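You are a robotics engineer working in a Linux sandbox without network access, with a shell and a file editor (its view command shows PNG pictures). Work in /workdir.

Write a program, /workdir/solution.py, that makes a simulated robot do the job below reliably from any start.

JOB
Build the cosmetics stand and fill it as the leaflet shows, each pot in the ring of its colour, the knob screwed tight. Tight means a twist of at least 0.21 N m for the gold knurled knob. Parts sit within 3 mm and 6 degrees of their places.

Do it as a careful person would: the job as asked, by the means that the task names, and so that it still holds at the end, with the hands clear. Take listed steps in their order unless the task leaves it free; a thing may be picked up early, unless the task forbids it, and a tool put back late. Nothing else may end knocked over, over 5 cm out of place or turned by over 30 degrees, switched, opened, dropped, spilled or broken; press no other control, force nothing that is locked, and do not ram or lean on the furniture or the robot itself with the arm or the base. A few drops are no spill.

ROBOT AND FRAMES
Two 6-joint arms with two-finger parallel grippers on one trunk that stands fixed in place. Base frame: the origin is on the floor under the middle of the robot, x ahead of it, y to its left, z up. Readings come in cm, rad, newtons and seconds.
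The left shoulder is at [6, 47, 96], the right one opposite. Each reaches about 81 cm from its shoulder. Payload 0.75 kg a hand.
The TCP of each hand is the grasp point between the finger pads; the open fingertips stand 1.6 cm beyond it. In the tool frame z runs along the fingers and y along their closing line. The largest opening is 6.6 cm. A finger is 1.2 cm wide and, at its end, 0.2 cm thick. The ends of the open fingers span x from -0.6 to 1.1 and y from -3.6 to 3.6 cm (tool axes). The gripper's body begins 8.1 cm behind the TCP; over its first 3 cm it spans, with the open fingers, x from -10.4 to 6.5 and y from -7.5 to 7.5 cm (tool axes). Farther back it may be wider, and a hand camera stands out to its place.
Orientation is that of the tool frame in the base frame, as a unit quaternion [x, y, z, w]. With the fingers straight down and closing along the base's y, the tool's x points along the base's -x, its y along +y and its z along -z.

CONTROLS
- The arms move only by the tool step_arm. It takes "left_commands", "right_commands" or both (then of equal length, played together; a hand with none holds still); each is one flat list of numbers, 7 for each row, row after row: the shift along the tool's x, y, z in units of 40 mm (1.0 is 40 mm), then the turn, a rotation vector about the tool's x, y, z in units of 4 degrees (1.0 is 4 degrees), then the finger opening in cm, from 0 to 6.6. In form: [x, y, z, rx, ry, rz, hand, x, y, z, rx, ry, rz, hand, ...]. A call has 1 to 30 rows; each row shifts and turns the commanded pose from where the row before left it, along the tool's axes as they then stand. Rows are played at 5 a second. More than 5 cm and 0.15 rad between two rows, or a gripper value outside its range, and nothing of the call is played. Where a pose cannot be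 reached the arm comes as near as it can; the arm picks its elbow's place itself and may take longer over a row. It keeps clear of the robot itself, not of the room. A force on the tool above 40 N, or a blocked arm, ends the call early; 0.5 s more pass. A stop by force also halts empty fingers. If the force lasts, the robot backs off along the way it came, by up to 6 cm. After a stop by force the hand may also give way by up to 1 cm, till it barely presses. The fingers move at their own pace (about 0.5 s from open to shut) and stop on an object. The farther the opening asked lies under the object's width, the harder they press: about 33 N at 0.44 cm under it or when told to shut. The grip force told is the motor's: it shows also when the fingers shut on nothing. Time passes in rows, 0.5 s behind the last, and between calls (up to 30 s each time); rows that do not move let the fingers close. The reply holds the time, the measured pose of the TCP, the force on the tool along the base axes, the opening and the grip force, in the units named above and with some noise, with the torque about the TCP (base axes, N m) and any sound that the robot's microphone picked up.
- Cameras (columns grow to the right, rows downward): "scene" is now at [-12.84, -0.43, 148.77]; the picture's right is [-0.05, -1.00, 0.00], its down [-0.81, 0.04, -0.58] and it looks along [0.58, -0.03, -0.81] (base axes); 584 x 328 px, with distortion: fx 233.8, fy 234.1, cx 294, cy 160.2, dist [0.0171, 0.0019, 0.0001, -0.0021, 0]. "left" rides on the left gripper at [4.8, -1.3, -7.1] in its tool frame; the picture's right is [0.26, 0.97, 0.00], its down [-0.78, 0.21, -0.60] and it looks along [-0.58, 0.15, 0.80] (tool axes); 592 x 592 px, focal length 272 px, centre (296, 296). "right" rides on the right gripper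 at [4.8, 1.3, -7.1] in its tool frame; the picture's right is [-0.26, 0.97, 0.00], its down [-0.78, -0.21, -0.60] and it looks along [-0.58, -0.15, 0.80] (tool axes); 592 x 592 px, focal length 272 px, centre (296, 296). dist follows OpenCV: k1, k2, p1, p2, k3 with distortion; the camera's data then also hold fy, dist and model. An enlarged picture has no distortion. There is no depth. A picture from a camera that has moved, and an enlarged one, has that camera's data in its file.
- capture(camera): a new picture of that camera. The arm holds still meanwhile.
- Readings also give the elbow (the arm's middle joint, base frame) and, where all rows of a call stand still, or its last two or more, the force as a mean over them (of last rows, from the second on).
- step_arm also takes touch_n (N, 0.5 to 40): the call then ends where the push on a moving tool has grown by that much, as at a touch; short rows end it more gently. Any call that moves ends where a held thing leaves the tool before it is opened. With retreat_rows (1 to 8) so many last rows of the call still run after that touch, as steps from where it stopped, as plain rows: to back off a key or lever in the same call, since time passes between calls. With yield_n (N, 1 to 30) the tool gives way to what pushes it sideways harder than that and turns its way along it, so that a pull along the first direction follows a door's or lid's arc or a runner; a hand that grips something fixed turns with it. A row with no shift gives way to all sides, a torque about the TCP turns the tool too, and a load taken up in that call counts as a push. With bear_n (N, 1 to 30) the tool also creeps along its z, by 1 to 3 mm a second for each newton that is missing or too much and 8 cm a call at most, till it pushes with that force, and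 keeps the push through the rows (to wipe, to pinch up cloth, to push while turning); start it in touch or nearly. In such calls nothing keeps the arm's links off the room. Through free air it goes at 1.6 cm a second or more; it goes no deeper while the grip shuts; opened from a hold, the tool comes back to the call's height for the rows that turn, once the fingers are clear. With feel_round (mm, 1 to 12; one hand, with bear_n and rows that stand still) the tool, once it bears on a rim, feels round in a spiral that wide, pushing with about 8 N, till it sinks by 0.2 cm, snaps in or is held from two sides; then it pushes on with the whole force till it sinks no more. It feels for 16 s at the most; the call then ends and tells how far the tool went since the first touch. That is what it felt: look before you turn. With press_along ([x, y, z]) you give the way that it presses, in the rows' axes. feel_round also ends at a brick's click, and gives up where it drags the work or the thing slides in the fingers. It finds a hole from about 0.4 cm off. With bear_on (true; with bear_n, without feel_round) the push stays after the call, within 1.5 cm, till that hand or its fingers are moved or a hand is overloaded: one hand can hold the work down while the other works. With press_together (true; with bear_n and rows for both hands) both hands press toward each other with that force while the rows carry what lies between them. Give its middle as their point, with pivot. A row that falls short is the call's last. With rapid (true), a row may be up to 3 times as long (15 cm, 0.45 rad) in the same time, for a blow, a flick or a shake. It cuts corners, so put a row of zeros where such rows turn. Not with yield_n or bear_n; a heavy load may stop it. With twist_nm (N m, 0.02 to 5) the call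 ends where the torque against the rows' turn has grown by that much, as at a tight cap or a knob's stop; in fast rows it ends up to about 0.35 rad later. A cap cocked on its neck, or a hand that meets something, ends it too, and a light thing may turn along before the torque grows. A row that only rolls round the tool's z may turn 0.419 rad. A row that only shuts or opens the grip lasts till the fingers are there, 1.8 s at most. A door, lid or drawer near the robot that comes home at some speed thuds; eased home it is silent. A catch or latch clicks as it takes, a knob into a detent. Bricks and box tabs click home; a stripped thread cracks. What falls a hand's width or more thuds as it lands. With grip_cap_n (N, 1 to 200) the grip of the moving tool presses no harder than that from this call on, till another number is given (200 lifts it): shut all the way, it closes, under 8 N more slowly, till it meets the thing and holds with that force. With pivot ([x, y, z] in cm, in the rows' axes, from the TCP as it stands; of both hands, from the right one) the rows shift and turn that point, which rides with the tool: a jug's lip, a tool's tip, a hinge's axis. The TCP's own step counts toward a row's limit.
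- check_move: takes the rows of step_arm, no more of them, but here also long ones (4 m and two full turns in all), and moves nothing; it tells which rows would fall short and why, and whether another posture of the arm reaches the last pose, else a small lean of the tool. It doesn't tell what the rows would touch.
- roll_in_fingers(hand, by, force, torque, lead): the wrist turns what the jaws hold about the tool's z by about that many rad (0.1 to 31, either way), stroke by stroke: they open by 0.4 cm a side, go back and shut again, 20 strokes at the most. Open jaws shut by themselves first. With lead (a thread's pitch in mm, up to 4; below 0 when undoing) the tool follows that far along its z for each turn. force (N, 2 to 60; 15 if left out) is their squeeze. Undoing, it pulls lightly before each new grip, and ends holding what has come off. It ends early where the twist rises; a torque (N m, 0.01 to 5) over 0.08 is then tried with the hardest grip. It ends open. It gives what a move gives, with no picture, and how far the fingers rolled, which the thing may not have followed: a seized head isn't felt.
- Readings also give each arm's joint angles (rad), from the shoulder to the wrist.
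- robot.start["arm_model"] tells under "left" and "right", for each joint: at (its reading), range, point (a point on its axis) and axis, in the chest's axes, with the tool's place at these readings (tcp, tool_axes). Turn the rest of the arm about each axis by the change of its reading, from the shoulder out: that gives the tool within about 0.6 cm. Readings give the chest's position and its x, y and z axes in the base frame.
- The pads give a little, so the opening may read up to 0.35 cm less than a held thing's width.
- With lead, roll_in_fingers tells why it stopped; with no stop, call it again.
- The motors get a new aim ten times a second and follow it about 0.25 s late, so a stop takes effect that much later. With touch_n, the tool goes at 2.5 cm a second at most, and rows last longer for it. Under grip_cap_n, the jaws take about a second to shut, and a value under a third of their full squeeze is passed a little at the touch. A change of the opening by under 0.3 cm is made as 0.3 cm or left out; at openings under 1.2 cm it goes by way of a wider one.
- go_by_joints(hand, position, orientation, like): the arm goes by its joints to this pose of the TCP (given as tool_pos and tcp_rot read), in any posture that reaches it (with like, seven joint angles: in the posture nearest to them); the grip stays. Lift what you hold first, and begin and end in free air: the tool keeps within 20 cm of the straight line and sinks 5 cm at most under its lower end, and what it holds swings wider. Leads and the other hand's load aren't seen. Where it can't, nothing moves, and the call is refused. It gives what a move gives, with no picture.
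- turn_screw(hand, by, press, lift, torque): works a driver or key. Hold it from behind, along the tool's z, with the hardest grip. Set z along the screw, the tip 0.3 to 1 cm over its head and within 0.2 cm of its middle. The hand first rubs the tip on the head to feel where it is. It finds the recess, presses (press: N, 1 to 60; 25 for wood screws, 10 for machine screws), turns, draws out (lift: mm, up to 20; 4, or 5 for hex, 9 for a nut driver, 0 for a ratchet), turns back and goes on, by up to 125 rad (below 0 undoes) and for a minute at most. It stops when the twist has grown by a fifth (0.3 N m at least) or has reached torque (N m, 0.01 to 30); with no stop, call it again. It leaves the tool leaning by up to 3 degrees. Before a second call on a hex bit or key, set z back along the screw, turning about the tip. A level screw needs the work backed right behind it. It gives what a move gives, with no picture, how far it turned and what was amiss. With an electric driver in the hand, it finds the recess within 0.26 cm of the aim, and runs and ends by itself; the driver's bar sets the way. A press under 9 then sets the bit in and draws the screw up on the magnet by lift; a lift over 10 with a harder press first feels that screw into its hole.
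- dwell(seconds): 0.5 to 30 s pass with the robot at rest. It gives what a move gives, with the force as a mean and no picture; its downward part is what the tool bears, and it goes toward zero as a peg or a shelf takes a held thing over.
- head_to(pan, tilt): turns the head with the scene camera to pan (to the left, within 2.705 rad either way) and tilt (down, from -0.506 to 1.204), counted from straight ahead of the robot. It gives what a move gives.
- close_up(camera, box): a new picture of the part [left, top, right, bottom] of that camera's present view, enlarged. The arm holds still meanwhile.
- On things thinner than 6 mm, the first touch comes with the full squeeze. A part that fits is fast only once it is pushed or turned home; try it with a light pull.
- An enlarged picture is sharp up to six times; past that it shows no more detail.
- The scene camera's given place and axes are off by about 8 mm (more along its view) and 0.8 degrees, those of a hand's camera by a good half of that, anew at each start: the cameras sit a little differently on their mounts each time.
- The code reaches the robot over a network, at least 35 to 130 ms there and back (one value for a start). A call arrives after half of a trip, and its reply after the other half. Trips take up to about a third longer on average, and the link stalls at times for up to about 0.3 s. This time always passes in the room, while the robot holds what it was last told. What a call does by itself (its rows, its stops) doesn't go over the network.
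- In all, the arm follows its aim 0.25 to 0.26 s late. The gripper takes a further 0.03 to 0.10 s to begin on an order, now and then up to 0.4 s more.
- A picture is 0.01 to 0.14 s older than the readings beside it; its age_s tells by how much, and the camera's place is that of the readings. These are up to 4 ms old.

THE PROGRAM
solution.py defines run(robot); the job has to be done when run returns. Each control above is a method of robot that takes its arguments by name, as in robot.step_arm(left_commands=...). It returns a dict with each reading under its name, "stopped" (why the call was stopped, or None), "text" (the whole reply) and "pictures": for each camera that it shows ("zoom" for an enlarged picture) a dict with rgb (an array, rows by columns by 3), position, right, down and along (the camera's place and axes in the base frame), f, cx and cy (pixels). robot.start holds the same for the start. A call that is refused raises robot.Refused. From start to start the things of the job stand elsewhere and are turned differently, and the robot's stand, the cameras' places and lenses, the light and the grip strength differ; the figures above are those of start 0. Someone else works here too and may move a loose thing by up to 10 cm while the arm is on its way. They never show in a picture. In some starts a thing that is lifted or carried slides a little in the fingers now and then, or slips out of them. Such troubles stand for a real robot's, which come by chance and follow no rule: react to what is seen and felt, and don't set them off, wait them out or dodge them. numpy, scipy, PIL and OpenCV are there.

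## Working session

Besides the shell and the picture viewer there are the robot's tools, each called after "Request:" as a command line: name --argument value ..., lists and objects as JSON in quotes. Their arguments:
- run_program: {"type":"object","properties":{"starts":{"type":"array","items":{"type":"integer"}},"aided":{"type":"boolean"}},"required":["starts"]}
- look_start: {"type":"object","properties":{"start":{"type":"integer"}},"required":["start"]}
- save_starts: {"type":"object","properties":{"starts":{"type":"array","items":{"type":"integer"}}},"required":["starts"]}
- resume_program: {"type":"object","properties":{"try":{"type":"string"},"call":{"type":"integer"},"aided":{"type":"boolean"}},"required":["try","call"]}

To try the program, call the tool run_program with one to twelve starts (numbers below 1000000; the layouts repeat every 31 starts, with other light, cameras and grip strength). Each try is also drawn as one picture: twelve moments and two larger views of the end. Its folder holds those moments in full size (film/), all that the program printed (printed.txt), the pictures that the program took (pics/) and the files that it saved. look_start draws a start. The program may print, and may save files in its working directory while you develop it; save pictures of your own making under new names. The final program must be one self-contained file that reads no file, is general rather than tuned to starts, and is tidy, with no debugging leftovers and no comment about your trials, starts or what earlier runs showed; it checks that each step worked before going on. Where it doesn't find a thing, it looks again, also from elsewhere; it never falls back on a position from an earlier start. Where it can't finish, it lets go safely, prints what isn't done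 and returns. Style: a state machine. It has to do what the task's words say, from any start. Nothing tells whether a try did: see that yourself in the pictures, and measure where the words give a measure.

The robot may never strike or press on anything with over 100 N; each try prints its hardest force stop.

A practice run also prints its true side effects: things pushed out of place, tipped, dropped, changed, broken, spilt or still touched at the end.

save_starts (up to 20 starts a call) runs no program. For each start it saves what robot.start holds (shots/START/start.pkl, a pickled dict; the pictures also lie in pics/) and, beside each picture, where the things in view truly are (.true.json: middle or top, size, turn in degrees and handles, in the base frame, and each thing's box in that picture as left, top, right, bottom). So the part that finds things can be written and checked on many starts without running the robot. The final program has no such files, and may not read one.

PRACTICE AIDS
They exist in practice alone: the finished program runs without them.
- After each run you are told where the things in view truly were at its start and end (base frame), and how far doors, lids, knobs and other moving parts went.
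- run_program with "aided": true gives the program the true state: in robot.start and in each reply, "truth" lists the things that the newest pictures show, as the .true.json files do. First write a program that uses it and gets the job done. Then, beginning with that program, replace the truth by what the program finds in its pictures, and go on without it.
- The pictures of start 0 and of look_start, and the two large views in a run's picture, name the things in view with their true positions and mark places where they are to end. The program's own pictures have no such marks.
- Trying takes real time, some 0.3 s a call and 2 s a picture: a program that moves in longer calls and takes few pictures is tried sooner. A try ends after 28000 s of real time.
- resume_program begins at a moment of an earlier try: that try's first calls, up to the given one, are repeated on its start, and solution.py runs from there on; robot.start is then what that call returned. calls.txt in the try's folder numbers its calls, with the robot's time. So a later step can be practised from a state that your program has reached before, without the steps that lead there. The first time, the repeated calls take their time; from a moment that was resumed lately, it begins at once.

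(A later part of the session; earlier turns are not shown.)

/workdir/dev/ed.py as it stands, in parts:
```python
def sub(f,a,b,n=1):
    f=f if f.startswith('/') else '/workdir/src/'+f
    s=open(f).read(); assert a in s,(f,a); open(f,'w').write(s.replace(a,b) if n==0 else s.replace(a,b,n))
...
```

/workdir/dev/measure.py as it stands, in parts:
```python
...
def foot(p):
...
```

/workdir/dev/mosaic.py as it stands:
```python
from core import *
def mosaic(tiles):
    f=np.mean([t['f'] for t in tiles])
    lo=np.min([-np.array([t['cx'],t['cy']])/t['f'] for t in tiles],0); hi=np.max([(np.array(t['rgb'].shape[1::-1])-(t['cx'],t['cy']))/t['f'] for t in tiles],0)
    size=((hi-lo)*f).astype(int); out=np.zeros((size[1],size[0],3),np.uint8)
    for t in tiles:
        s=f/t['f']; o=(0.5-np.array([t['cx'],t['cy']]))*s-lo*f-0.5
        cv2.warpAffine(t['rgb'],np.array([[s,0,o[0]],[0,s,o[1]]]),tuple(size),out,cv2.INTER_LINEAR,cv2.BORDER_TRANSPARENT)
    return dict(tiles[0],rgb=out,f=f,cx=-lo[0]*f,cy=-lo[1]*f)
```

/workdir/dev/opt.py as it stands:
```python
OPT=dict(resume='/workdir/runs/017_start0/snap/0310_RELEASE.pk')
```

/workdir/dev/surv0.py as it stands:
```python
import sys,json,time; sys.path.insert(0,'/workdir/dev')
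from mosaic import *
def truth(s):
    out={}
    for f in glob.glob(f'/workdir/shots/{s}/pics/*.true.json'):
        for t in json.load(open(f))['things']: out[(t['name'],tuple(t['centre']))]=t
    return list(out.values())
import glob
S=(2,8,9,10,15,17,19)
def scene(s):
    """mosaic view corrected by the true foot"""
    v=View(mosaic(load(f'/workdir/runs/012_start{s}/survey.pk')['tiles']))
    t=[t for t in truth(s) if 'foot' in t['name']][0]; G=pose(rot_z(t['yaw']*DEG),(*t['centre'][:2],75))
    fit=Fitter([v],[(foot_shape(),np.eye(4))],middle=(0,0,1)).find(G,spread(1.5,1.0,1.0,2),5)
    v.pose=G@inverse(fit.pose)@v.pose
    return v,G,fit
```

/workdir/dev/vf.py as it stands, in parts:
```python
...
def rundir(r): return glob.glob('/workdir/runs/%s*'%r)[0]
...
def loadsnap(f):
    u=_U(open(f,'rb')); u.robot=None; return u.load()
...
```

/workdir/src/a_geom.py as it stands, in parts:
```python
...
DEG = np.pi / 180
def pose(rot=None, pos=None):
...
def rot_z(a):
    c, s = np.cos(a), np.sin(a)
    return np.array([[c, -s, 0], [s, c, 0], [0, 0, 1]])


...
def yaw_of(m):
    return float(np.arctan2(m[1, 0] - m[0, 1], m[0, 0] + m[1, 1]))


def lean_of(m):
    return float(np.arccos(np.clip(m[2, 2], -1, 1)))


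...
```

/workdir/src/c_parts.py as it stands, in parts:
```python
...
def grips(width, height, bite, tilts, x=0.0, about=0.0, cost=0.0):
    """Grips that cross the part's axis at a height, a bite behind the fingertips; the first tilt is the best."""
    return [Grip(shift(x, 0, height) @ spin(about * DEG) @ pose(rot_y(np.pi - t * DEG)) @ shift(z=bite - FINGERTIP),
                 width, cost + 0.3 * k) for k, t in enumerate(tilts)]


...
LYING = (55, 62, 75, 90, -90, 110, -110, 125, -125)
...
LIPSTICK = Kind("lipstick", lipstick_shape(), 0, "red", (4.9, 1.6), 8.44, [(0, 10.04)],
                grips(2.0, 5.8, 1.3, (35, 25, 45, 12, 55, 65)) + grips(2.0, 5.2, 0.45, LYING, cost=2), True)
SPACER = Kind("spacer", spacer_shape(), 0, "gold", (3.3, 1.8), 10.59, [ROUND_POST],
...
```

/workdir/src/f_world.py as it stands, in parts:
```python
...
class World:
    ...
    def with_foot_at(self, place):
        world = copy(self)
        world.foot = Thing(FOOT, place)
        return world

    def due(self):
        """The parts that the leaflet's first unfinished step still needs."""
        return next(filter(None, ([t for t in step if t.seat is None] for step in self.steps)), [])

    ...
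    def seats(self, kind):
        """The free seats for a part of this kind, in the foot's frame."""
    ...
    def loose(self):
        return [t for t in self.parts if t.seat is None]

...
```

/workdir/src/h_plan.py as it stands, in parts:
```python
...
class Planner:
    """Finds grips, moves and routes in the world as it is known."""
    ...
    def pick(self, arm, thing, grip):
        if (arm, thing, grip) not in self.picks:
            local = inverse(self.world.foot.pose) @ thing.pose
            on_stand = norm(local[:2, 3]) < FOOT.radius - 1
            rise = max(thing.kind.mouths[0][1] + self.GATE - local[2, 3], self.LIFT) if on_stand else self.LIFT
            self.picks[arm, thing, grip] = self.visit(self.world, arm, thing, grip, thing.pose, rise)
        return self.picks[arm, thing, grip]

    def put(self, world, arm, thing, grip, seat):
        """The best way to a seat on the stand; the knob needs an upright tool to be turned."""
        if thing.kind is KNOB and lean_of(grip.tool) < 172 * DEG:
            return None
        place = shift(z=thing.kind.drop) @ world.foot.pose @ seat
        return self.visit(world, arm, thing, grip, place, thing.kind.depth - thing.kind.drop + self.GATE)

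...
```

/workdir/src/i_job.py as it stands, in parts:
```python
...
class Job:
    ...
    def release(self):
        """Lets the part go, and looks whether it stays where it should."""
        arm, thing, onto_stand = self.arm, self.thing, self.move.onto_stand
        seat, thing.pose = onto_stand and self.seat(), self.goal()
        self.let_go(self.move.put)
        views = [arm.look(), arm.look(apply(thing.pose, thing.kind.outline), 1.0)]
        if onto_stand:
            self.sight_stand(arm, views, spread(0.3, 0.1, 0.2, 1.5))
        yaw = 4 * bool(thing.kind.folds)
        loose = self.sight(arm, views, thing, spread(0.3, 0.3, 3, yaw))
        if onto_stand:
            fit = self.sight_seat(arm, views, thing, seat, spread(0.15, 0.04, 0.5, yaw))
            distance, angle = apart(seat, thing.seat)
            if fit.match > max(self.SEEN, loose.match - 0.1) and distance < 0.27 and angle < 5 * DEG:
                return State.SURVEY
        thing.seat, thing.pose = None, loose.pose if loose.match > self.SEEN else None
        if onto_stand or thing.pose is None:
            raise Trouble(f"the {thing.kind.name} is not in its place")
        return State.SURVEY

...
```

```bash
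cd /workdir && cat src/h_plan.py
```

```text
# ------------------------------------------------------------------ planning

@dataclass(eq=False)
class Visit:
    """How an arm takes a part up from a pose, or leaves it there."""
    arm: Arm
    grip: Grip
    place: np.ndarray     # the part's pose, turned about its axis to suit the grip
    rise: float           # the loaded hand goes this far straight up from there, or comes down by it
    back: np.ndarray      # the empty hand goes this way from there, or comes by it
    opening: float
    cost: float

    @property
    def tool(self):
        return self.place @ self.grip.tool

    @property
    def near(self):
        return shift(*self.back) @ self.tool

    @property
    def above(self):
        return shift(z=self.rise) @ self.tool


@dataclass(eq=False)
class Move:
    """A thing's way from one pose to another in one grip: onto the stand, or else onto the mat."""
    thing: Thing
    pick: Visit
    put: Visit
    onto_stand: bool

    @property
    def cost(self):
        return self.pick.grip.cost + 2 * self.thing.failures[self.pick.grip] + self.pick.cost + self.put.cost


def cheapest(options):
    return min(filter(None, options), key=lambda option: option.cost, default=None)


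def line(tool, move):
    """Poses along a straight shift, some 2 cm apart."""
    return np.array([shift(*part) @ tool for part in np.linspace(0 * move, move, int(norm(move) / 2) + 2)])


class Planner:
    """Finds grips, moves and routes in the world as it is known."""

    LEAST_GAP, GOOD_GAP, ROUTE_GAP = 0.2, 0.75, 1.5
    APPROACH, GATE, LIFT = 7.0, 2.2, 4.0

    def __init__(self, world, arms):
        self.world, self.arms, self.picks = world, arms, {}

    def solids(self, arm, world, *without):
        parked = [(Shape(other.bulk(other.park, Arm.OPEN)), np.eye(4)) for other in self.arms if other is not arm]
        return world.solids(without) + parked

    @staticmethod
    def gap(arm, postures, opening, solids, load=()):
        return World.clearance(np.concatenate([arm.bulk(q, opening, load) for q in postures]), solids)

    @staticmethod
    def strain(arm, tools):
        """How awkward each tool pose is: far out, with a twisted wrist or with one finger under the other."""
        q, span = arm.posture(tools), np.linalg.norm(arm.wrist(tools), axis=-1)
        cost = 0.2 * (span - 54).clip(0) + np.abs(q) @ (0, 0, 0, 0.5, 0, 0.3) + 10 * np.abs(tools[..., 2, 1])
        return np.where(arm.reaches(tools, 0.5), cost, np.inf)

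    def way_in(self, arm, grip, place, rise, solids, body, loaded):
        """The best way for the empty hand to a part (its body) and away, given the gap that the loaded hand has."""
        tool, options = place @ grip.tool, []
        for back, room in product((-tool[:3, 2], UP), (1.6, 0.8)):
            opening, tools = min(grip.width + room, Arm.OPEN), line(tool, back * self.APPROACH)
            if arm.reaches(tools).all():
                gap = min(loaded, self.gap(arm, arm.posture(tools), opening, solids + body))
                if gap > self.LEAST_GAP:
                    cost = 4 * max(self.GOOD_GAP - gap, 0)
                    options.append(Visit(arm, grip, place, rise, back * self.APPROACH, opening, cost))
                if gap > min(self.GOOD_GAP, loaded - 0.02):
                    break
        return cheapest(options)

    def visit(self, world, arm, thing, grip, place, rise):
        """The best way for an arm to hold a part at a place with this grip, or None."""
        places, best, solids = place @ thing.kind.turns, None, self.solids(arm, world, thing)
        tools = places @ grip.tool
        strains = np.maximum(self.strain(arm, tools), self.strain(arm, shift(z=rise) @ tools))
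        for k in np.argsort(strains):
            if strains[k] >= (best.cost - 0.2 if best else np.inf):
                break
            loaded = self.gap(arm, arm.posture(line(tools[k], UP * rise)), grip.width, solids)
            if loaded > self.LEAST_GAP:
                option = self.way_in(arm, grip, places[k], rise, solids, [(thing.kind.shape, places[k])], loaded)
                if option:
                    option.cost += strains[k]
                    best = cheapest([best, option])
        return best

    def pick(self, arm, thing, grip):
        if (arm, thing, grip) not in self.picks:
            local = inverse(self.world.foot.pose) @ thing.pose
            on_stand = norm(local[:2, 3]) < FOOT.radius - 1
            rise = max(thing.kind.mouths[0][1] + self.GATE - local[2, 3], self.LIFT) if on_stand else self.LIFT
            self.picks[arm, thing, grip] = self.visit(self.world, arm, thing, grip, thing.pose, rise)
        return self.picks[arm, thing, grip]

    def put(self, world, arm, thing, grip, seat):
        """The best way to a seat on the stand; the knob needs an upright tool to be turned."""
        if thing.kind is KNOB and lean_of(grip.tool) < 172 * DEG:
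            return None
        place = shift(z=thing.kind.drop) @ world.foot.pose @ seat
        return self.visit(world, arm, thing, grip, place, thing.kind.depth - thing.kind.drop + self.GATE)

    def move(self, thing, put, onto_stand):
        """The best move of a thing, given what finds the way to its goal for an arm and a grip."""
        best = None
        for grip, arm in product(thing.kind.grips, self.arms):
            if not best or grip.cost < best.cost - 1:
                pick = self.pick(arm, thing, grip)
                goal = pick and put(arm, grip)
                if goal:
                    best = cheapest([best, Move(thing, pick, goal, onto_stand)])
        return best

    def onto_stand(self, things, world=None):
        """For each free seat that can be served, the best move of one of the things to it."""
        world, moves = world or self.world, []
        for kind in dict.fromkeys(thing.kind for thing in things):
            alike = [thing for thing in things if thing.kind is kind]
            for seat in world.seats(kind):
                put = cache(lambda arm, grip: self.put(world, arm, alike[0], grip, seat))
                moves.append(cheapest(self.move(thing, put, True) for thing in alike))
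        return list(filter(None, moves))

    # ---- moving the stand

    def distances(self, spots):
        return np.array([np.linalg.norm((spots - arm.base[:3, 3])[:, :2], axis=1) for arm in self.arms])

    def stand_spots(self):
        """Of the places to which the stand can go straight: the best for both arms, and the best for each."""
        here, world = self.world.foot.pose[:3, 3], self.world
        grid = level_grid(np.arange(-7.5, 7.6, 1.5), np.arange(-30, 30.1, 1.5), 0).reshape(-1, 3)
        spots = np.r_[[here], apply(world.mat, grid)]
        points = (world.clutter() - here)[:, :2]
        ways = (spots - here)[:, None, :2]
        along = ((points * ways).sum(2) / ((ways ** 2).sum(2) + 1e-9)).clip(0, 1)
        gaps = np.linalg.norm(points - along[..., None] * ways, axis=2)
        spots = spots[(gaps > np.minimum(FOOT.radius + 1.5, np.linalg.norm(points, axis=1) - 0.05)).all(1)]
        far = self.distances(spots)
        way = 0.05 * np.linalg.norm(spots - here, axis=1)
        return [spots[np.argmin(cost + way)] for cost in (far.max(0), *np.abs(far - 48))]

    def haul(self, goal):
        """A move of the stand by its post to a pose, or else part of the way there."""
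        foot = self.world.foot
        body = [(shape, foot.pose @ seat) for shape, seat in self.world.stand()]
        for share in (1, 0.7, 0.5, 0.3):
            path = np.array([blend(foot.pose, goal, share * part) for part in np.linspace(0, 1, 7)])
            options = []
            for grip, arm in product(FOOT.grips, self.arms):
                tools = shift(z=1.0) @ path[:, None] @ TURNS @ grip.tool
                smooth = np.abs(np.diff(arm.posture(tools), axis=0)).max((0, 2)) < 1
                strains = np.where(smooth, self.strain(arm, tools).max(0), np.inf)
                options += [(grip.cost + strains[k], arm, grip, k) for k in np.argsort(strains)[:2] if strains[k] < np.inf]
            for _, arm, grip, k in sorted(options, key=lambda option: option[0]):
                solids, places = self.solids(arm, self.world, foot), path @ TURNS[k]
                loaded = self.gap(arm, arm.posture(places @ grip.tool), grip.width, solids)
                pick = self.way_in(arm, grip, places[0], 0, solids, body, loaded)
                there = self.world.with_foot_at(path[-1]).things(self.world.loose)
                put = pick and self.way_in(arm, grip, places[-1], 0, solids, there, loaded)
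                if put:
                    return Move(foot, pick, put, False)
        return None

    def nearer(self):
        """A move of the stand to where both arms reach it better, if there is such a place."""
        here, spot = self.world.foot.pose, self.stand_spots()[0]
        now, then = self.distances(np.array([here[:3, 3], spot])).max(0)
        return self.haul(pose(here[:3, :3], spot)) if then < now - 3 else None

    def other_stand(self, worth, turns):
        """A move of the stand toward the pose at which the world is worth the most, if it is worth anything."""
        here, options = self.world.foot.pose, []
        spots = np.unique([here[:3, 3], *self.stand_spots()], axis=0)
        for spot, turn in product(spots, turns):
            goal = pose(rot_z(turn) @ here[:3, :3], spot)
            distance, angle = apart(here, goal)
            value = worth(self.world.with_foot_at(goal)) if distance + angle > 0.1 else 0
            if value > 0:
                options.append((0.3 * angle + 0.01 * distance - value, goal))
        return next(filter(None, (self.haul(goal) for _, goal in sorted(options, key=lambda option: option[0]))), None)

    # ---- setting a part down elsewhere

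    def rests(self, thing, may_lie):
        """Free poses on the mat, well within an arm's reach, upright or lying with the top toward that arm."""
        world, kind = self.world, thing.kind
        edge = MAT_HALF - max(kind.radius, kind.height / 2) - 1
        grid = level_grid(np.linspace(-edge[0], edge[0], 9), np.linspace(-edge[1], edge[1], 25), 0)
        spots = apply(world.mat, grid.reshape(-1, 3))
        points = np.r_[world.clutter(thing), apply(world.foot.pose, FOOT.outline)]
        room = np.linalg.norm((spots[:, None] - points)[..., :2], axis=2).min(1) - kind.radius
        room = np.minimum(room, np.linalg.norm(spots - world.foot.pose[:3, 3], axis=1) - FOOT.radius - kind.radius)
        far, upright, lying = self.distances(spots), [], []
        for arm, distance in zip(self.arms, far):
            for cost in (np.abs(distance - 48), np.maximum(distance + 12, far.max(0))):
                cost = np.where(room > 3, cost - 2 * room.clip(max=7), np.inf)
                for _ in range(2):
                    k = cost.argmin()
                    if cost[k] < np.inf:
                        upright += [pose(rot_z(a), spots[k]) for a in ([0, 0.5, 1.0] if kind.folds else [0])]
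                        rot = rot_z(bearing(arm.base[:3, 3] - spots[k])) @ rot_y(np.pi / 2)
                        lying.append(pose(rot, spots[k] + UP * kind.radius - rot @ kind.middle))
                    cost[np.linalg.norm(spots - spots[k], axis=1) < 6] = np.inf
        return upright + (lying if may_lie and kind.can_lie else [])

    def aside(self, thing, helps):
        """A move of a thing to a place on the mat from which it helps, as judged by a planner that sees it there."""
        start = thing.pose
        for rest in self.rests(thing, lean_of(thing.pose) > 1):
            move = self.move(thing, lambda arm, grip: self.visit(self.world, arm, thing, grip, rest, self.LIFT), False)
            if move:
                thing.pose = rest
                helped = helps(Planner(self.world, self.arms))
                thing.pose = start
                if helped:
                    return move
        return None

    def from_hand(self, move, grip, may_seat):
        """A new goal for a part that is held in this grip: a seat if it may have one, or else a place on the mat."""
        world, thing, arm = self.world, move.thing, move.pick.arm
        seats = world.seats(thing.kind) if may_seat and thing in world.due() else []
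        options = [(put, True) for put in [cheapest(self.put(world, arm, thing, grip, seat) for seat in seats)]]
        rests = chain([] if thing.kind.can_lie else [move.pick.place], self.rests(thing, True), [move.pick.place])
        for put, onto_stand in chain(options, ((self.visit(world, arm, thing, grip, r, self.LIFT), False) for r in rests)):
            if put and self.route(arm, arm.joints, arm.posture(put.above), grip.width, thing, inverse(grip.tool)):
                return Move(thing, move.pick, put, onto_stand)
        return None

    # ---- what to do next

    def can_pick(self, thing):
        return any(self.pick(arm, thing, grip) for grip, arm in product(thing.kind.grips, self.arms))

    def can_put(self, thing, world):
        return any(self.put(world, arm, thing, grip, seat)
                   for seat, grip, arm in product(world.seats(thing.kind), thing.kind.grips[:4], self.arms))

    def next_moves(self, things):
        """Moves that bring one of the things nearer to its seat, the better ones first; None for those that fail."""
        if not any(t.seat is not None for t in self.world.parts):
            yield self.nearer()
        yield from sorted(self.onto_stand(things), key=lambda move: move.cost)
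        free = [thing for thing in things if self.can_pick(thing)]
        standing = [thing for thing in free if lean_of(thing.pose) < 1]
        turns = np.arange(-150, 181, 30) * DEG if things[0].kind.folds or things[0].kind in (*POTS, LIPSTICK) else [0]
        if standing:
            yield self.other_stand(lambda world: sum(1 - 0.08 * move.cost for move in self.onto_stand(standing, world)), turns)
        for thing in free:
            if thing not in standing:
                yield self.aside(thing, lambda then: lean_of(thing.pose) < 1 or then.onto_stand([thing]))
            if self.can_put(thing, self.world):
                yield self.aside(thing, lambda then: then.onto_stand([thing]))
            else:
                yield self.other_stand(lambda world: self.can_put(thing, world), turns)
        for thing in things:
            others = [t for t in self.world.loose if t is not thing and t.pose is not None]
            for other in sorted(others, key=lambda t: apart(t.pose, thing.pose)[0])[:3]:
                yield self.aside(other, lambda then: then.can_pick(thing) and thing not in free or then.onto_stand([thing]))

    # ---- routes

    def route(self, arm, start, goal, opening, thing=None, hold=None):
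        """Postures that take an arm, with a thing that it may hold, up from its place, over the parts and down again."""
        solids = self.solids(arm, self.world, thing)
        above = solids + [(World.LAYER, self.world.mat)]
        load = np.insert(apply(hold, thing.kind.outline), 3, 0.2, axis=1) if thing else ()

        def length(*postures):
            return np.linalg.norm(np.diff(postures, axis=0) * (60, 60, 40, 20, 25, 15), axis=1).sum()

        def gap(a, b, among):
            return self.gap(arm, np.linspace(a, b, int(length(a, b) / 2.5) + 2), opening, among, load)

        def ways_up(q, shifts):
            tool, least, found = arm.tool(q), min(gap(q, q, solids) - 0.2, self.ROUTE_GAP), []
            for move in shifts:
                raised = shift(*rot_z(q[0]) @ move) @ tool
                p = arm.posture(raised)
                if (not any(move) or arm.reaches(raised)) and gap(p, p, above) > self.ROUTE_GAP:
                    found.append((p, cache(lambda p=p: gap(q, p, solids) > least)))
            return found

        for shifts in (((0, -3, -8), (0,), (0, 4, 8, 13, 19, 26)), ((0, -5, -14), (-8, 0, 8), (0, 7, 15))):
            ends = product(ways_up(start, product(*shifts)), ways_up(goal, product(*shifts)))
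            routes = [([start, a, *via, b, goal], free_a, free_b)
                      for (a, free_a), (b, free_b) in ends for via in ([], [arm.park])]
            for postures, free_a, free_b in sorted(routes, key=lambda route: length(*route[0])):
                over = zip(postures[1:-2], postures[2:-1])
                if free_a() and free_b() and all(gap(a, b, above) > self.ROUTE_GAP for a, b in over):
                    return [b for a, b in zip(postures, postures[1:]) if length(a, b) > 0.1] or [goal]
        return None

    def has_routes(self, move):
        """Whether the arm finds its ways to a move's start, and on from there."""
        pick, put, arm = move.pick, move.put, move.pick.arm
        near, lifted, gate = arm.posture(np.array([pick.near, pick.above, put.above]))
        return bool(self.route(arm, arm.park, near, pick.opening) and (
            move.thing is self.world.foot
            or self.route(arm, lifted, gate, pick.grip.width, move.thing, inverse(pick.grip.tool))))

    def next_move(self, things):
        return next((move for move in self.next_moves(things) if move and self.has_routes(move)), None)
```

```bash
cd /workdir/dev && cat vf.py | head -60; python vf.py 018 2 3 z; ls v/a.png; cat ed.py; cat sim.py; cat tr.sh
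```

```text
"""vf.py RUN fit numbers... -> v/a.png overlays ('raw' flag: no overlay)"""
import sys,os,glob; sys.path.insert(0,'/workdir/dev')
import core; from core import *
exec(open('/workdir/dev/hooks.py').read().split('_log=open')[0])
def rundir(r): return glob.glob('/workdir/runs/%s*'%r)[0]
def loadfit(r,n):
    d=_U(open(rundir(r)+'/fits/%03d.pk'%n,'rb')).load(); vs=[]
    for png,f,c,P,tool in d['views']:
        v=view_of(cv2.imdecode(png,1),f,c,P); v.tool=tool; vs.append(v)
    d['views']=vs; d['screen']=(Shape(Linkage(1 if d['side']=='left' else -1,(0,0,96)).fingers(d['width'])),vs[0].tool); return d
def loadsnap(f):
    u=_U(open(f,'rb')); u.robot=None; return u.load()
if __name__=='__main__':
    ims=[]; args=sys.argv[2:]; raw='raw' in args; last='z' in args; g=[float(a[1:]) for a in args if a[0]=='g']
    for n in map(int,[a for a in args if a.isdigit()]):
        d=loadfit(sys.argv[1],n)
        for v in d['views'][-1:] if last else d['views']:
            im=(255*(v.rgb/255.)**(g[0] if g else .6)).astype(np.uint8)
            if not raw: im=overlay(v,[(s,d['pose']@m) for s,m in d['bodies']],d['others']+[d['screen']],7,im=im)
            ims.append(label(im,'%d %s %.2f'%(n,d['name'],d['match'] or 0)))
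    sheet(ims,'/workdir/v/a.png',3 if len(ims)>4 or len(ims)==3 else 2,w=520 if len(ims)>4 else None)
def sub(f,a,b,n=1):
    f=f if f.startswith('/') else '/workdir/src/'+f
    s=open(f).read(); assert a in s,(f,a); open(f,'w').write(s.replace(a,b) if n==0 else s.replace(a,b,n))
def between(f,a,b,new):
    f=f if f.startswith('/') else '/workdir/src/'+f
    s=open(f).read(); i=s.index(a); j=s.index(b,i) if b else len(s); open(f,'w').write(s[:i]+new+s[j:])
"""offline planner test on the true layouts"""
from surv0 import *
def world_of(s,rng):
    T=truth(s); W=World()
    def named(n): 
        out=[]
        for t in T:
            if (t['name'].endswith(n) or n=='tray' and n in t['name']) and all(norm(np.subtract(t['centre'],o['centre']))>.5 for o in out): out.append(t)
        return out
    dv=sorted(named('divider'),key=lambda t:-t['centre'][1]); a=(dv[0]['yaw']*DEG+np.pi/2)%np.pi-np.pi/2
    a=bearing(np.subtract(dv[0]['centre'],dv[-1]['centre']))-np.pi/2
    W.mat=pose(rot_z(a),np.r_[dv[0]['centre'][:2],75]-rot_z(a)@RACKS[0])
    f=named('foot')[0]; W.foot.pose=pose(rot_z(f['yaw']*DEG),(*f['centre'][:2],75))
    W.rings=dict(zip([p.colour for p in POTS],rng.permutation(4)))
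    for kind in dict.fromkeys(t.kind for t in W.parts):
        ths=[t for t in W.parts if t.kind is kind]; tr=named(kind.name)
        for k,th in enumerate(ths):
            if kind is DIVIDER: th.pose=W.holders(kind)[k]; continue
            if k<len(tr):
                t=tr[k]; c=np.array(t['centre'])
                if t['tilt']>60: rot=rot_z(t['yaw']*DEG)@rot_y(t['tilt']*DEG)
                elif t['tilt']>2: rot=rot_of(np.cross(UP,W.off_mat(c)[1])*t['tilt']*DEG)@rot_z(t['yaw']*DEG)
                else: rot=rot_z(t['yaw']*DEG)
                th.pose=pose(rot,c-rot[:,2]*kind.height/2)
            elif kind is WASHER: th.pose=W.holders(kind)[0]
            else:
                at={DISH:(-11,35,0),KNOB:(-13,10,0),TRAY:(12,33,0),COLUMN:(-12,-11,0),SPACER:(2,-12,0)}.get(kind,(0,-35,0))
                th.pose=W.mat@shift(*at)
                while W.crowded(kind,th.pose) and False: th.pose=shift(y=1)@th.pose
    return W
class FakeArm(Arm):
    joints=None
def arms_of(s):
    rd=load(f'/workdir/shots/{s}/start.pkl'); R=type('R',(),dict(start=rd)); A=[FakeArm(R,side,rd['chest position']) for side in('left','right')]
    for a in A: a.joints=a.park
    return A
def describe(m):
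    g=m.pick.grip; t=round(180-lean_of(g.tool)/DEG)
    if m.thing.kind is FOOT:
        return 'HAUL%s(%.0f,%.0f %+.0f)'%(m.pick.arm.side[0],*m.put.place[:2,3],wrap(yaw_of(m.put.place)-yaw_of(m.pick.place))/DEG)
    return '%s%s:%s%d/%.1f'%('' if m.onto_stand else 'ASIDE-',m.thing.kind.name[:3],m.pick.arm.side[0],t,m.cost)
def go(W,A,arm,tool,opening):
    r=Planner(W,A).route(arm,arm.joints,arm.posture(tool),opening)
    if not r: raise Trouble('no way')
def sim(s,W=None):
    rng=np.random.default_rng(s); W=W or world_of(s,rng); A=arms_of(s); out=[]; t0=time.time(); tr=0
    while W.due() and len(out)<45:
        t=time.time(); m=Planner(W,A).next_move(W.due()); t=time.time()-t
        if not m: out.append('STUCK '+str([(t.kind.name,t.pose[:3,3].round(0).tolist(),round(lean_of(t.pose)/DEG)) for t in W.due()])); break
        out.append(describe(m)+('[%.0fs]'%t if t>4 else '')); arm=m.pick.arm; th=m.thing; t=time.time()
        try:
            if th is W.foot: W.foot.pose=m.put.place@inverse(m.pick.place)@W.foot.pose
            else:
                th.pose=shift(z=-th.kind.drop*m.onto_stand)@m.put.place
                if m.onto_stand: th.seat=min(W.seats(th.kind),key=lambda x:apart(W.foot.pose@x,m.put.place)[0])
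            arm.joints=arm.posture(shift(*m.put.back)@m.put.tool); go(W,A,arm,arm.tool(arm.park),m.put.opening)
        except Trouble as e:
            out.append('TROUBLE '+str(e)); break
        tr+=time.time()-t
    print(s,'%.0fs(route %.0f)'%(time.time()-t0,tr),len(out),' '.join(out),flush=True)
    return W
if __name__=='__main__':
    for s in sys.argv[1:]: sim(int(s))
#!/bin/sh
# tr.sh RUN [pattern]: short trace
f=$(ls -d /workdir/runs/$1*/trace.txt | head -1); grep -E "${2:-^PICK|^HAUL|TROUBLE|^END|^REPLAN|^SEARCH}" $f | cut -c1-170ls: cannot access 'v/a.png': No such file or directory
```

View /workdir/v/a.png

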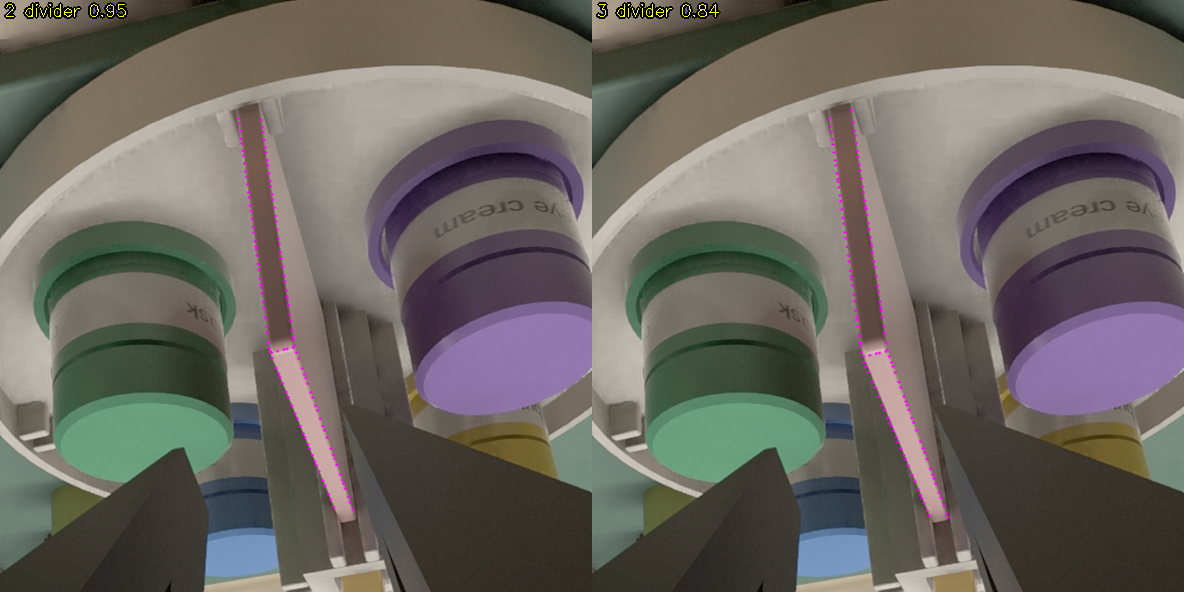

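```bash
cd /workdir/dev && python - <<'E'
from ed import *
sub('i_job.py',"fit.match > max(self.SEEN, loose.match - 0.1)","fit.match > max(self.SEEN, 0.78 * loose.match)")
sub('c_parts.py',"grips(2.0, 5.2, 0.45, LYING, cost=2), True)","grips(2.0, 5.2, 0.45, LYING, cost=2), True, squeeze=12)")
E
cd /workdir && ./build.sh dev/hooks.py && cat build.sh
```

```text
2216 solution.py
#!/bin/sh
# build.sh [extra dev files...] -> solution.py
cd /workdir; cat src/*.py "$@" > solution.py; python3 -c "import ast;ast.parse(open('solution.py').read())"; wc -l solution.py
```

Request:
resume_program --try "017_start0" --call 310

```text
start 0: the program ran to its end; ended at 449 s after 11 calls; force stops 0; side effects: none; picture: runs/019_start0/film.png
truly, at the start (base frame, cm): cream stand foot middle [53.0, 0.8, 85.3], turned -90.0 degrees; grooved cream column middle [33.5, -10.9, 77.5], turned -56.0 degrees; small green pot middle [42.1, -43.9, 76.1], turned -174.0 degrees; pink divider middle [60.0, -14.2, 78.0], turned 0.0 degrees; red lipstick middle [34.4, -23.0, 77.6], turned -51.0 degrees; small blue pot middle [39.8, -32.1, 77.1], turned -166.0 degrees; pink divider middle [60.0, -18.2, 78.0], turned 0.0 degrees; red lipstick middle [53.4, -21.6, 78.6], turned 158.0 degrees; small yellow pot middle [37.0, 1.3, 77.1], turned 24.0 degrees; pink divider middle [60.0, -22.2, 78.0], turned 0.0 degrees; red lipstick middle [62.3, -41.4, 77.6], turned 100.0 degrees; small purple pot middle [50.0, -28.5, 77.1], turned -101.0 degrees; pink divider middle [60.0, -26.2, 78.0], turned 0.0 degrees; red lipstick middle [42.0, -21.3, 78.6], turned -35.0 degrees; cream lipstick tray middle [64.0, 33.4, 76.3], turned 35.0 degrees; gold spacer middle [53.3, -11.7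, 78.3], turned -80.0 degrees
truly, at the end (base frame, cm): cream stand foot middle [45.0, -1.0, 85.3], turned -176.0 degrees; grooved cream column middle [44.9, -1.1, 79.5], turned 2.0 degrees; small green pot middle [41.1, -5.3, 78.1], turned 88.0 degrees; pink divider middle [60.0, -14.2, 78.0], turned 0.0 degrees; red lipstick middle [34.4, -23.0, 77.6], turned -51.0 degrees; small blue pot middle [49.2, -4.8, 78.1], turned 48.0 degrees; pink divider middle [60.0, -18.2, 78.0], turned 0.0 degrees; red lipstick middle [53.4, -21.6, 78.6], turned 158.0 degrees; small yellow pot middle [48.8, 3.2, 78.1], turned -48.0 degrees; pink divider middle [60.0, -22.2, 78.0], turned 0.0 degrees; red lipstick middle [62.3, -41.4, 77.6], turned 100.0 degrees; small purple pot middle [40.7, 2.8, 78.1], turned 173.0 degrees; pink divider middle [39.6, -1.3, 79.0], turned 3.0 degrees; red lipstick middle [42.0, -21.3, 78.6], turned -35.0 degrees; cream lipstick tray middle [64.0, 33.4, 76.3], turned 35.0 degrees; gold spacer middle [53.3, -11.7, 78.3], turned -80.0 degrees
choose: there is no way to move the divider
```

```bash
cd /workdir/dev && cat ../runs/019_start0/trace.txt; ls ../runs/019_start0/snap; cat core.py | head -60; cat > p1.py <<'E'
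from vf import *
d=loadsnap(sys.argv[1]); W=d['world']; A=d['arms']; P=Planner(W,A)
print('foot',W.foot.pose[:3,3],yaw_of(W.foot.pose)/DEG)
for th in W.due():
    print(th.kind.name,th.pose[:3,3].round(1),[(a.side[0],round(180-lean_of(g.tool)/DEG),round(v.cost,1)) for g in th.kind.grips for a in A for v in [P.pick(a,th,g)] if v])
th=W.due()[0]
for t in range(0,360,15):
    w=W.with_foot_at(pose(rot_z(t*DEG),W.foot.pose[:3,3]))
    for s in w.seats(th.kind)[:1]:
        print(round(yaw_of(w.foot.pose@s)/DEG),[(a.side[0],round(180-lean_of(g.tool)/DEG),round(v.cost,1)) for g in th.kind.grips for a in A for v in [P.put(w,a,th,g,s)] if v])
E
python p1.py ../runs/019_start0/snap/*CHOOSE.pk
```

```text
resumed /workdir/runs/017_start0/snap/0310_RELEASE.pk time 440.3
RELEASE c310 t440 real2 
   grip 2.0 -> 1.98 0.1 tool moved [-0.07, -0.01, -0.16]
   glide c312 [-3.69, -0.28, 6.64] got [-3.74, -0.43, 5.18] F [4.0, 12.0, -6.0] w 1.98 
   fit001 foot m0.74 n3223 moved [-0.01, -0.02, 0.0] [0.1, -0.0, 0.0] doubt mm [0.08, 0.04, 0.06]
   fit002 divider m0.94 n239 moved [0.33, -0.06, -0.25] [0.1, -0.2, -0.6] doubt mm [1.91, 0.22, 1.58]
   fit003 divider m0.83 n303 moved [-0.02, -0.01, -0.02] [-0.0, -0.1, -0.6] doubt mm [0.79, 0.06, 0.36]
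SURVEY c314 t444 real9 
CHOOSE c321 t448 real14 
  TROUBLE there is no way to move the divider
RECOVER c321 t448 real18 
END c321 t448 real18
0310_RELEASE.pk
0314_SURVEY.pk
0321_CHOOSE.pk
0321_RECOVER.pk
import glob as _g
for _f in sorted(_g.glob('/workdir/src/*.py')):
    exec(compile(open(_f).read(),_f,'exec'),globals())
import pickle
def load(f): return pickle.load(open(f,'rb'))
def overlay(view,bodies,others=(),spacing=4,col=(255,0,255),im=None,scale=1):
    if im is None:
        im=(255*(view.rgb/255.)**0.8).astype(np.uint8)
        if scale!=1: im=cv2.resize(im,None,fx=scale,fy=scale,interpolation=cv2.INTER_CUBIC)
    p,t=visible_edges(view,bodies,others,spacing)
    if len(p):
        for u in view.project(p)[0]:
            u=(u+0.5)*scale-0.5
            cv2.circle(im,(int(u[0]*16),int(u[1]*16)),12,col,-1,cv2.LINE_AA,4)
    return im
def sheet(ims,f,cols=3,w=None):
    if w: ims=[cv2.resize(i,(w,int(i.shape[0]*w/i.shape[1])),interpolation=cv2.INTER_AREA) for i in ims]
    H=max(i.shape[0] for i in ims); W=max(i.shape[1] for i in ims)
    M=np.zeros(((len(ims)+cols-1)//cols*H,min(cols,len(ims))*W,3),np.uint8)
    for k,i in enumerate(ims): M[k//cols*H:k//cols*H+i.shape[0],k%cols*W:k%cols*W+i.shape[1]]=i
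    cv2.imwrite(f,M[...,::-1])
def label(im,t):
    cv2.putText(im,t,(4,16),0,0.55,(0,0,0),3); cv2.putText(im,t,(4,16),0,0.55,(255,255,0),1); return im
def view_of(rgb,f,centre,P):
    return View(dict(rgb=rgb,f=f,cx=centre[0]+.5,cy=centre[1]+.5,right=P[:3,0],down=P[:3,1],along=P[:3,2],position=P[:3,3]))
np.set_printoptions(suppress=True,linewidth=170)
foot [45.22923409 -1.37304428 75.01477586] -85.91981078742317
divider [38.7 36.8 75. ] []
divider [38.6 36.8 75. ] []
divider [38.3 37.  75. ] []
1 []
16 []
31 []
46 []
61 []
76 [('l', 40, np.float64(0.9)), ('l', 50, np.float64(1.1)), ('l', 32, np.float64(0.9)), ('l', 60, np.float64(1.2))]
91 [('l', 40, np.float64(1.0)), ('l', 50, np.float64(1.2)), ('l', 32, np.float64(0.7)), ('l', 60, np.float64(1.4))]
106 [('l', 40, np.float64(1.0)), ('l', 50, np.float64(1.5)), ('l', 32, np.float64(0.6)), ('l', 60, np.float64(1.8))]
121 [('l', 32, np.float64(0.3))]
136 [('l', 32, np.float64(0.2))]
151 [('l', 40, np.float64(1.0)), ('l', 50, np.float64(1.5)), ('l', 32, np.float64(0.6)), ('l', 60, np.float64(1.9))]
166 [('l', 40, np.float64(1.0)), ('r', 40, np.float64(1.2)), ('l', 50, np.float64(1.3)), ('r', 50, np.float64(1.2)), ('l', 32, np.float64(0.7)), ('r', 32, np.float64(1.2)), ('l', 60, np.float64(1.5)), ('r', 60, np.float64(1.3))]
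-179 [('l', 40, np.float64(0.9)), ('r', 40, np.float64(1.0)), ('l', 50, np.float64(1.1)), ('r', 50, np.float64(1.2)), ('l', 32, np.float64(0.8)), ('r', 32, np.float64(0.8)), ('l', 60, np.float64(1.3)), ('r', 60, np.float64(1.3))]
-164 [('l', 40, np.float64(1.6)), ('r', 40, np.float64(1.0)), ('l', 50, np.float64(1.6)), ('r', 50, np.float64(1.3)), ('l', 32, np.float64(1.6)), ('r', 32, np.float64(0.8)), ('r', 60, np.float64(1.6))]
-149 [('r', 40, np.float64(1.1)), ('r', 50, np.float64(1.6)), ('r', 32, np.float64(0.6)), ('r', 60, np.float64(1.9))]
-134 []
-119 [('r', 32, np.float64(0.4))]
-104 [('r', 40, np.float64(1.1)), ('r', 50, np.float64(1.5)), ('r', 32, np.float64(0.7)), ('r', 60, np.float64(1.8))]
-89 [('r', 40, np.float64(1.0)), ('r', 50, np.float64(1.3)), ('r', 32, np.float64(0.8)), ('r', 60, np.float64(1.5))]
-74 [('r', 40, np.float64(0.9)), ('r', 50, np.float64(1.1)), ('r', 32, np.float64(0.8)), ('r', 60, np.float64(1.3))]
-59 [('r', 40, np.float64(1.5)), ('r', 50, np.float64(2.8)), ('r', 32, np.float64(1.5))]
-44 []
-29 []
-14 []
```

```bash
cd /workdir/dev && cat > p2.py <<'E'
from vf import *
for f in sorted(glob.glob(rundir(sys.argv[1])+'/snap/*CHOOSE.pk')):
    W=loadsnap(f)['world']
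    print(os.path.basename(f)[:4],' '.join('%s:%s'%(t.kind.name[:3],'-' if t.pose is None else '%.0f,%.0f'%tuple(t.pose[:2,3])+('/%d'%(lean_of(t.pose)/DEG) if lean_of(t.pose)>.05 else '')) for t in W.loose))
E
python p2.py 017; python p2.py 019; ls ../runs/019_start0/pics; cat surv0.py; cat tfind.py
```

```text
0071 col:34,-11 blu:41,-33 pur:51,-29 gre:43,-44 yel:37,1 div:61,-26 div:39,37 div:39,37 div:38,37 tra:64,33 lip:35,-23 lip:63,-42 lip:54,-22 lip:43,-22 spa:54,-12 dis:40,36 was:50,17 kno:38,10
0113 blu:41,-33 pur:51,-29 gre:43,-44 yel:37,1 div:61,-26 div:39,37 div:39,37 div:38,37 tra:64,33 lip:35,-23 lip:63,-42 lip:54,-22 lip:43,-22 spa:54,-12 dis:40,36 was:50,17 kno:38,10
0147 blu:41,-33 pur:51,-29 gre:43,-44 div:61,-26 div:39,37 div:39,37 div:38,37 tra:64,33 lip:35,-23 lip:63,-42 lip:54,-22 lip:43,-22 spa:54,-12 dis:40,36 was:50,17 kno:38,10
0176 blu:41,-33 gre:43,-44 div:61,-26 div:39,37 div:39,37 div:38,37 tra:64,33 lip:35,-23 lip:63,-42 lip:54,-22 lip:43,-22 spa:54,-12 dis:40,36 was:50,17 kno:38,10
0201 blu:41,-33 gre:43,-44 div:61,-26 div:39,37 div:39,37 div:38,37 tra:64,33 lip:35,-23 lip:63,-42 lip:54,-22 lip:43,-22 spa:54,-12 dis:40,36 was:50,17 kno:38,10
0241 blu:41,-33 div:61,-26 div:39,37 div:39,37 div:38,37 tra:64,33 lip:35,-23 lip:63,-42 lip:54,-22 lip:43,-22 spa:54,-12 dis:40,36 was:50,17 kno:38,10
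0271 div:61,-26 div:39,37 div:39,37 div:38,37 tra:64,33 lip:35,-23 lip:63,-42 lip:54,-22 lip:43,-22 spa:54,-12 dis:40,36 was:50,17 kno:38,10
0321 div:39,37 div:39,37 div:38,37 tra:64,33 lip:35,-23 lip:63,-42 lip:54,-22 lip:43,-22 spa:54,-12 dis:40,36 was:50,17 kno:38,10
352_right.json
352_right.png
353_zoom.json
353_zoom.png
355_zoom.json
355_zoom.png
356_zoom.json
356_zoom.png
357_zoom.json
357_zoom.png
358_zoom.json
358_zoom.png
359_zoom.json
359_zoom.png
360_zoom.json
360_zoom.png
import sys,json,time; sys.path.insert(0,'/workdir/dev')
from mosaic import *
def truth(s):
    out={}
    for f in glob.glob(f'/workdir/shots/{s}/pics/*.true.json'):
        for t in json.load(open(f))['things']: out[(t['name'],tuple(t['centre']))]=t
    return list(out.values())
import glob
S=(2,8,9,10,15,17,19)
def scene(s):
    """mosaic view corrected by the true foot"""
    v=View(mosaic(load(f'/workdir/runs/012_start{s}/survey.pk')['tiles']))
    t=[t for t in truth(s) if 'foot' in t['name']][0]; G=pose(rot_z(t['yaw']*DEG),(*t['centre'][:2],75))
    fit=Fitter([v],[(foot_shape(),np.eye(4))],middle=(0,0,1)).find(G,spread(1.5,1.0,1.0,2),5)
    v.pose=G@inverse(fit.pose)@v.pose
    return v,G,fit
from surv0 import *
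ims=[]
for s in map(int,sys.argv[1:]):
    v,G,fit=scene(s); W=World(); W.mat=find_mat(v); F=Finder(W,v); T=truth(s); t0=time.time(); out=[]
    order=sorted(W.parts,key=lambda t:[TRAY,DISH,DIVIDER,*POTS,LIPSTICK,COLUMN,SPACER,WASHER,KNOB].index(t.kind))
    for th in [W.foot]+order:
        t=time.time(); Finder.log.clear(); th.pose=F.find(th,.4); L=Finder.log
        n=th.kind.name
        if th.pose is None: out.append('%s MISSING %s'%(n,sorted([l[2] for l in L])[-1:])); continue
        c=apply(th.pose,UP*th.kind.height/2); e=min([norm(c-x['centre']) for x in T if x['name'].endswith(n) or n=='tray' and n in x['name']],default=-1)
        sc=max(l[2] for l in L); riv=max([l[2] for l in L if norm(apply(l[4],UP*th.kind.height/2)-c)>1.2 or l[4][:3,2]@th.pose[:3,2]<.8],default=0)
        out.append('%s %.2f/%.2f e%.2f%s %.1fs'%(n[:6],sc,riv,e,' t%d'%(lean_of(th.pose)/DEG) if lean_of(th.pose)>.06 else '',time.time()-t))
    print(s,'%.0fs'%(time.time()-t0),'; '.join(out))
    ims.append(overlay(v,W.things()+[(W.MAT_SHAPE,W.mat)],spacing=3))
sheet(ims[:3],'v/a.png',1)
```

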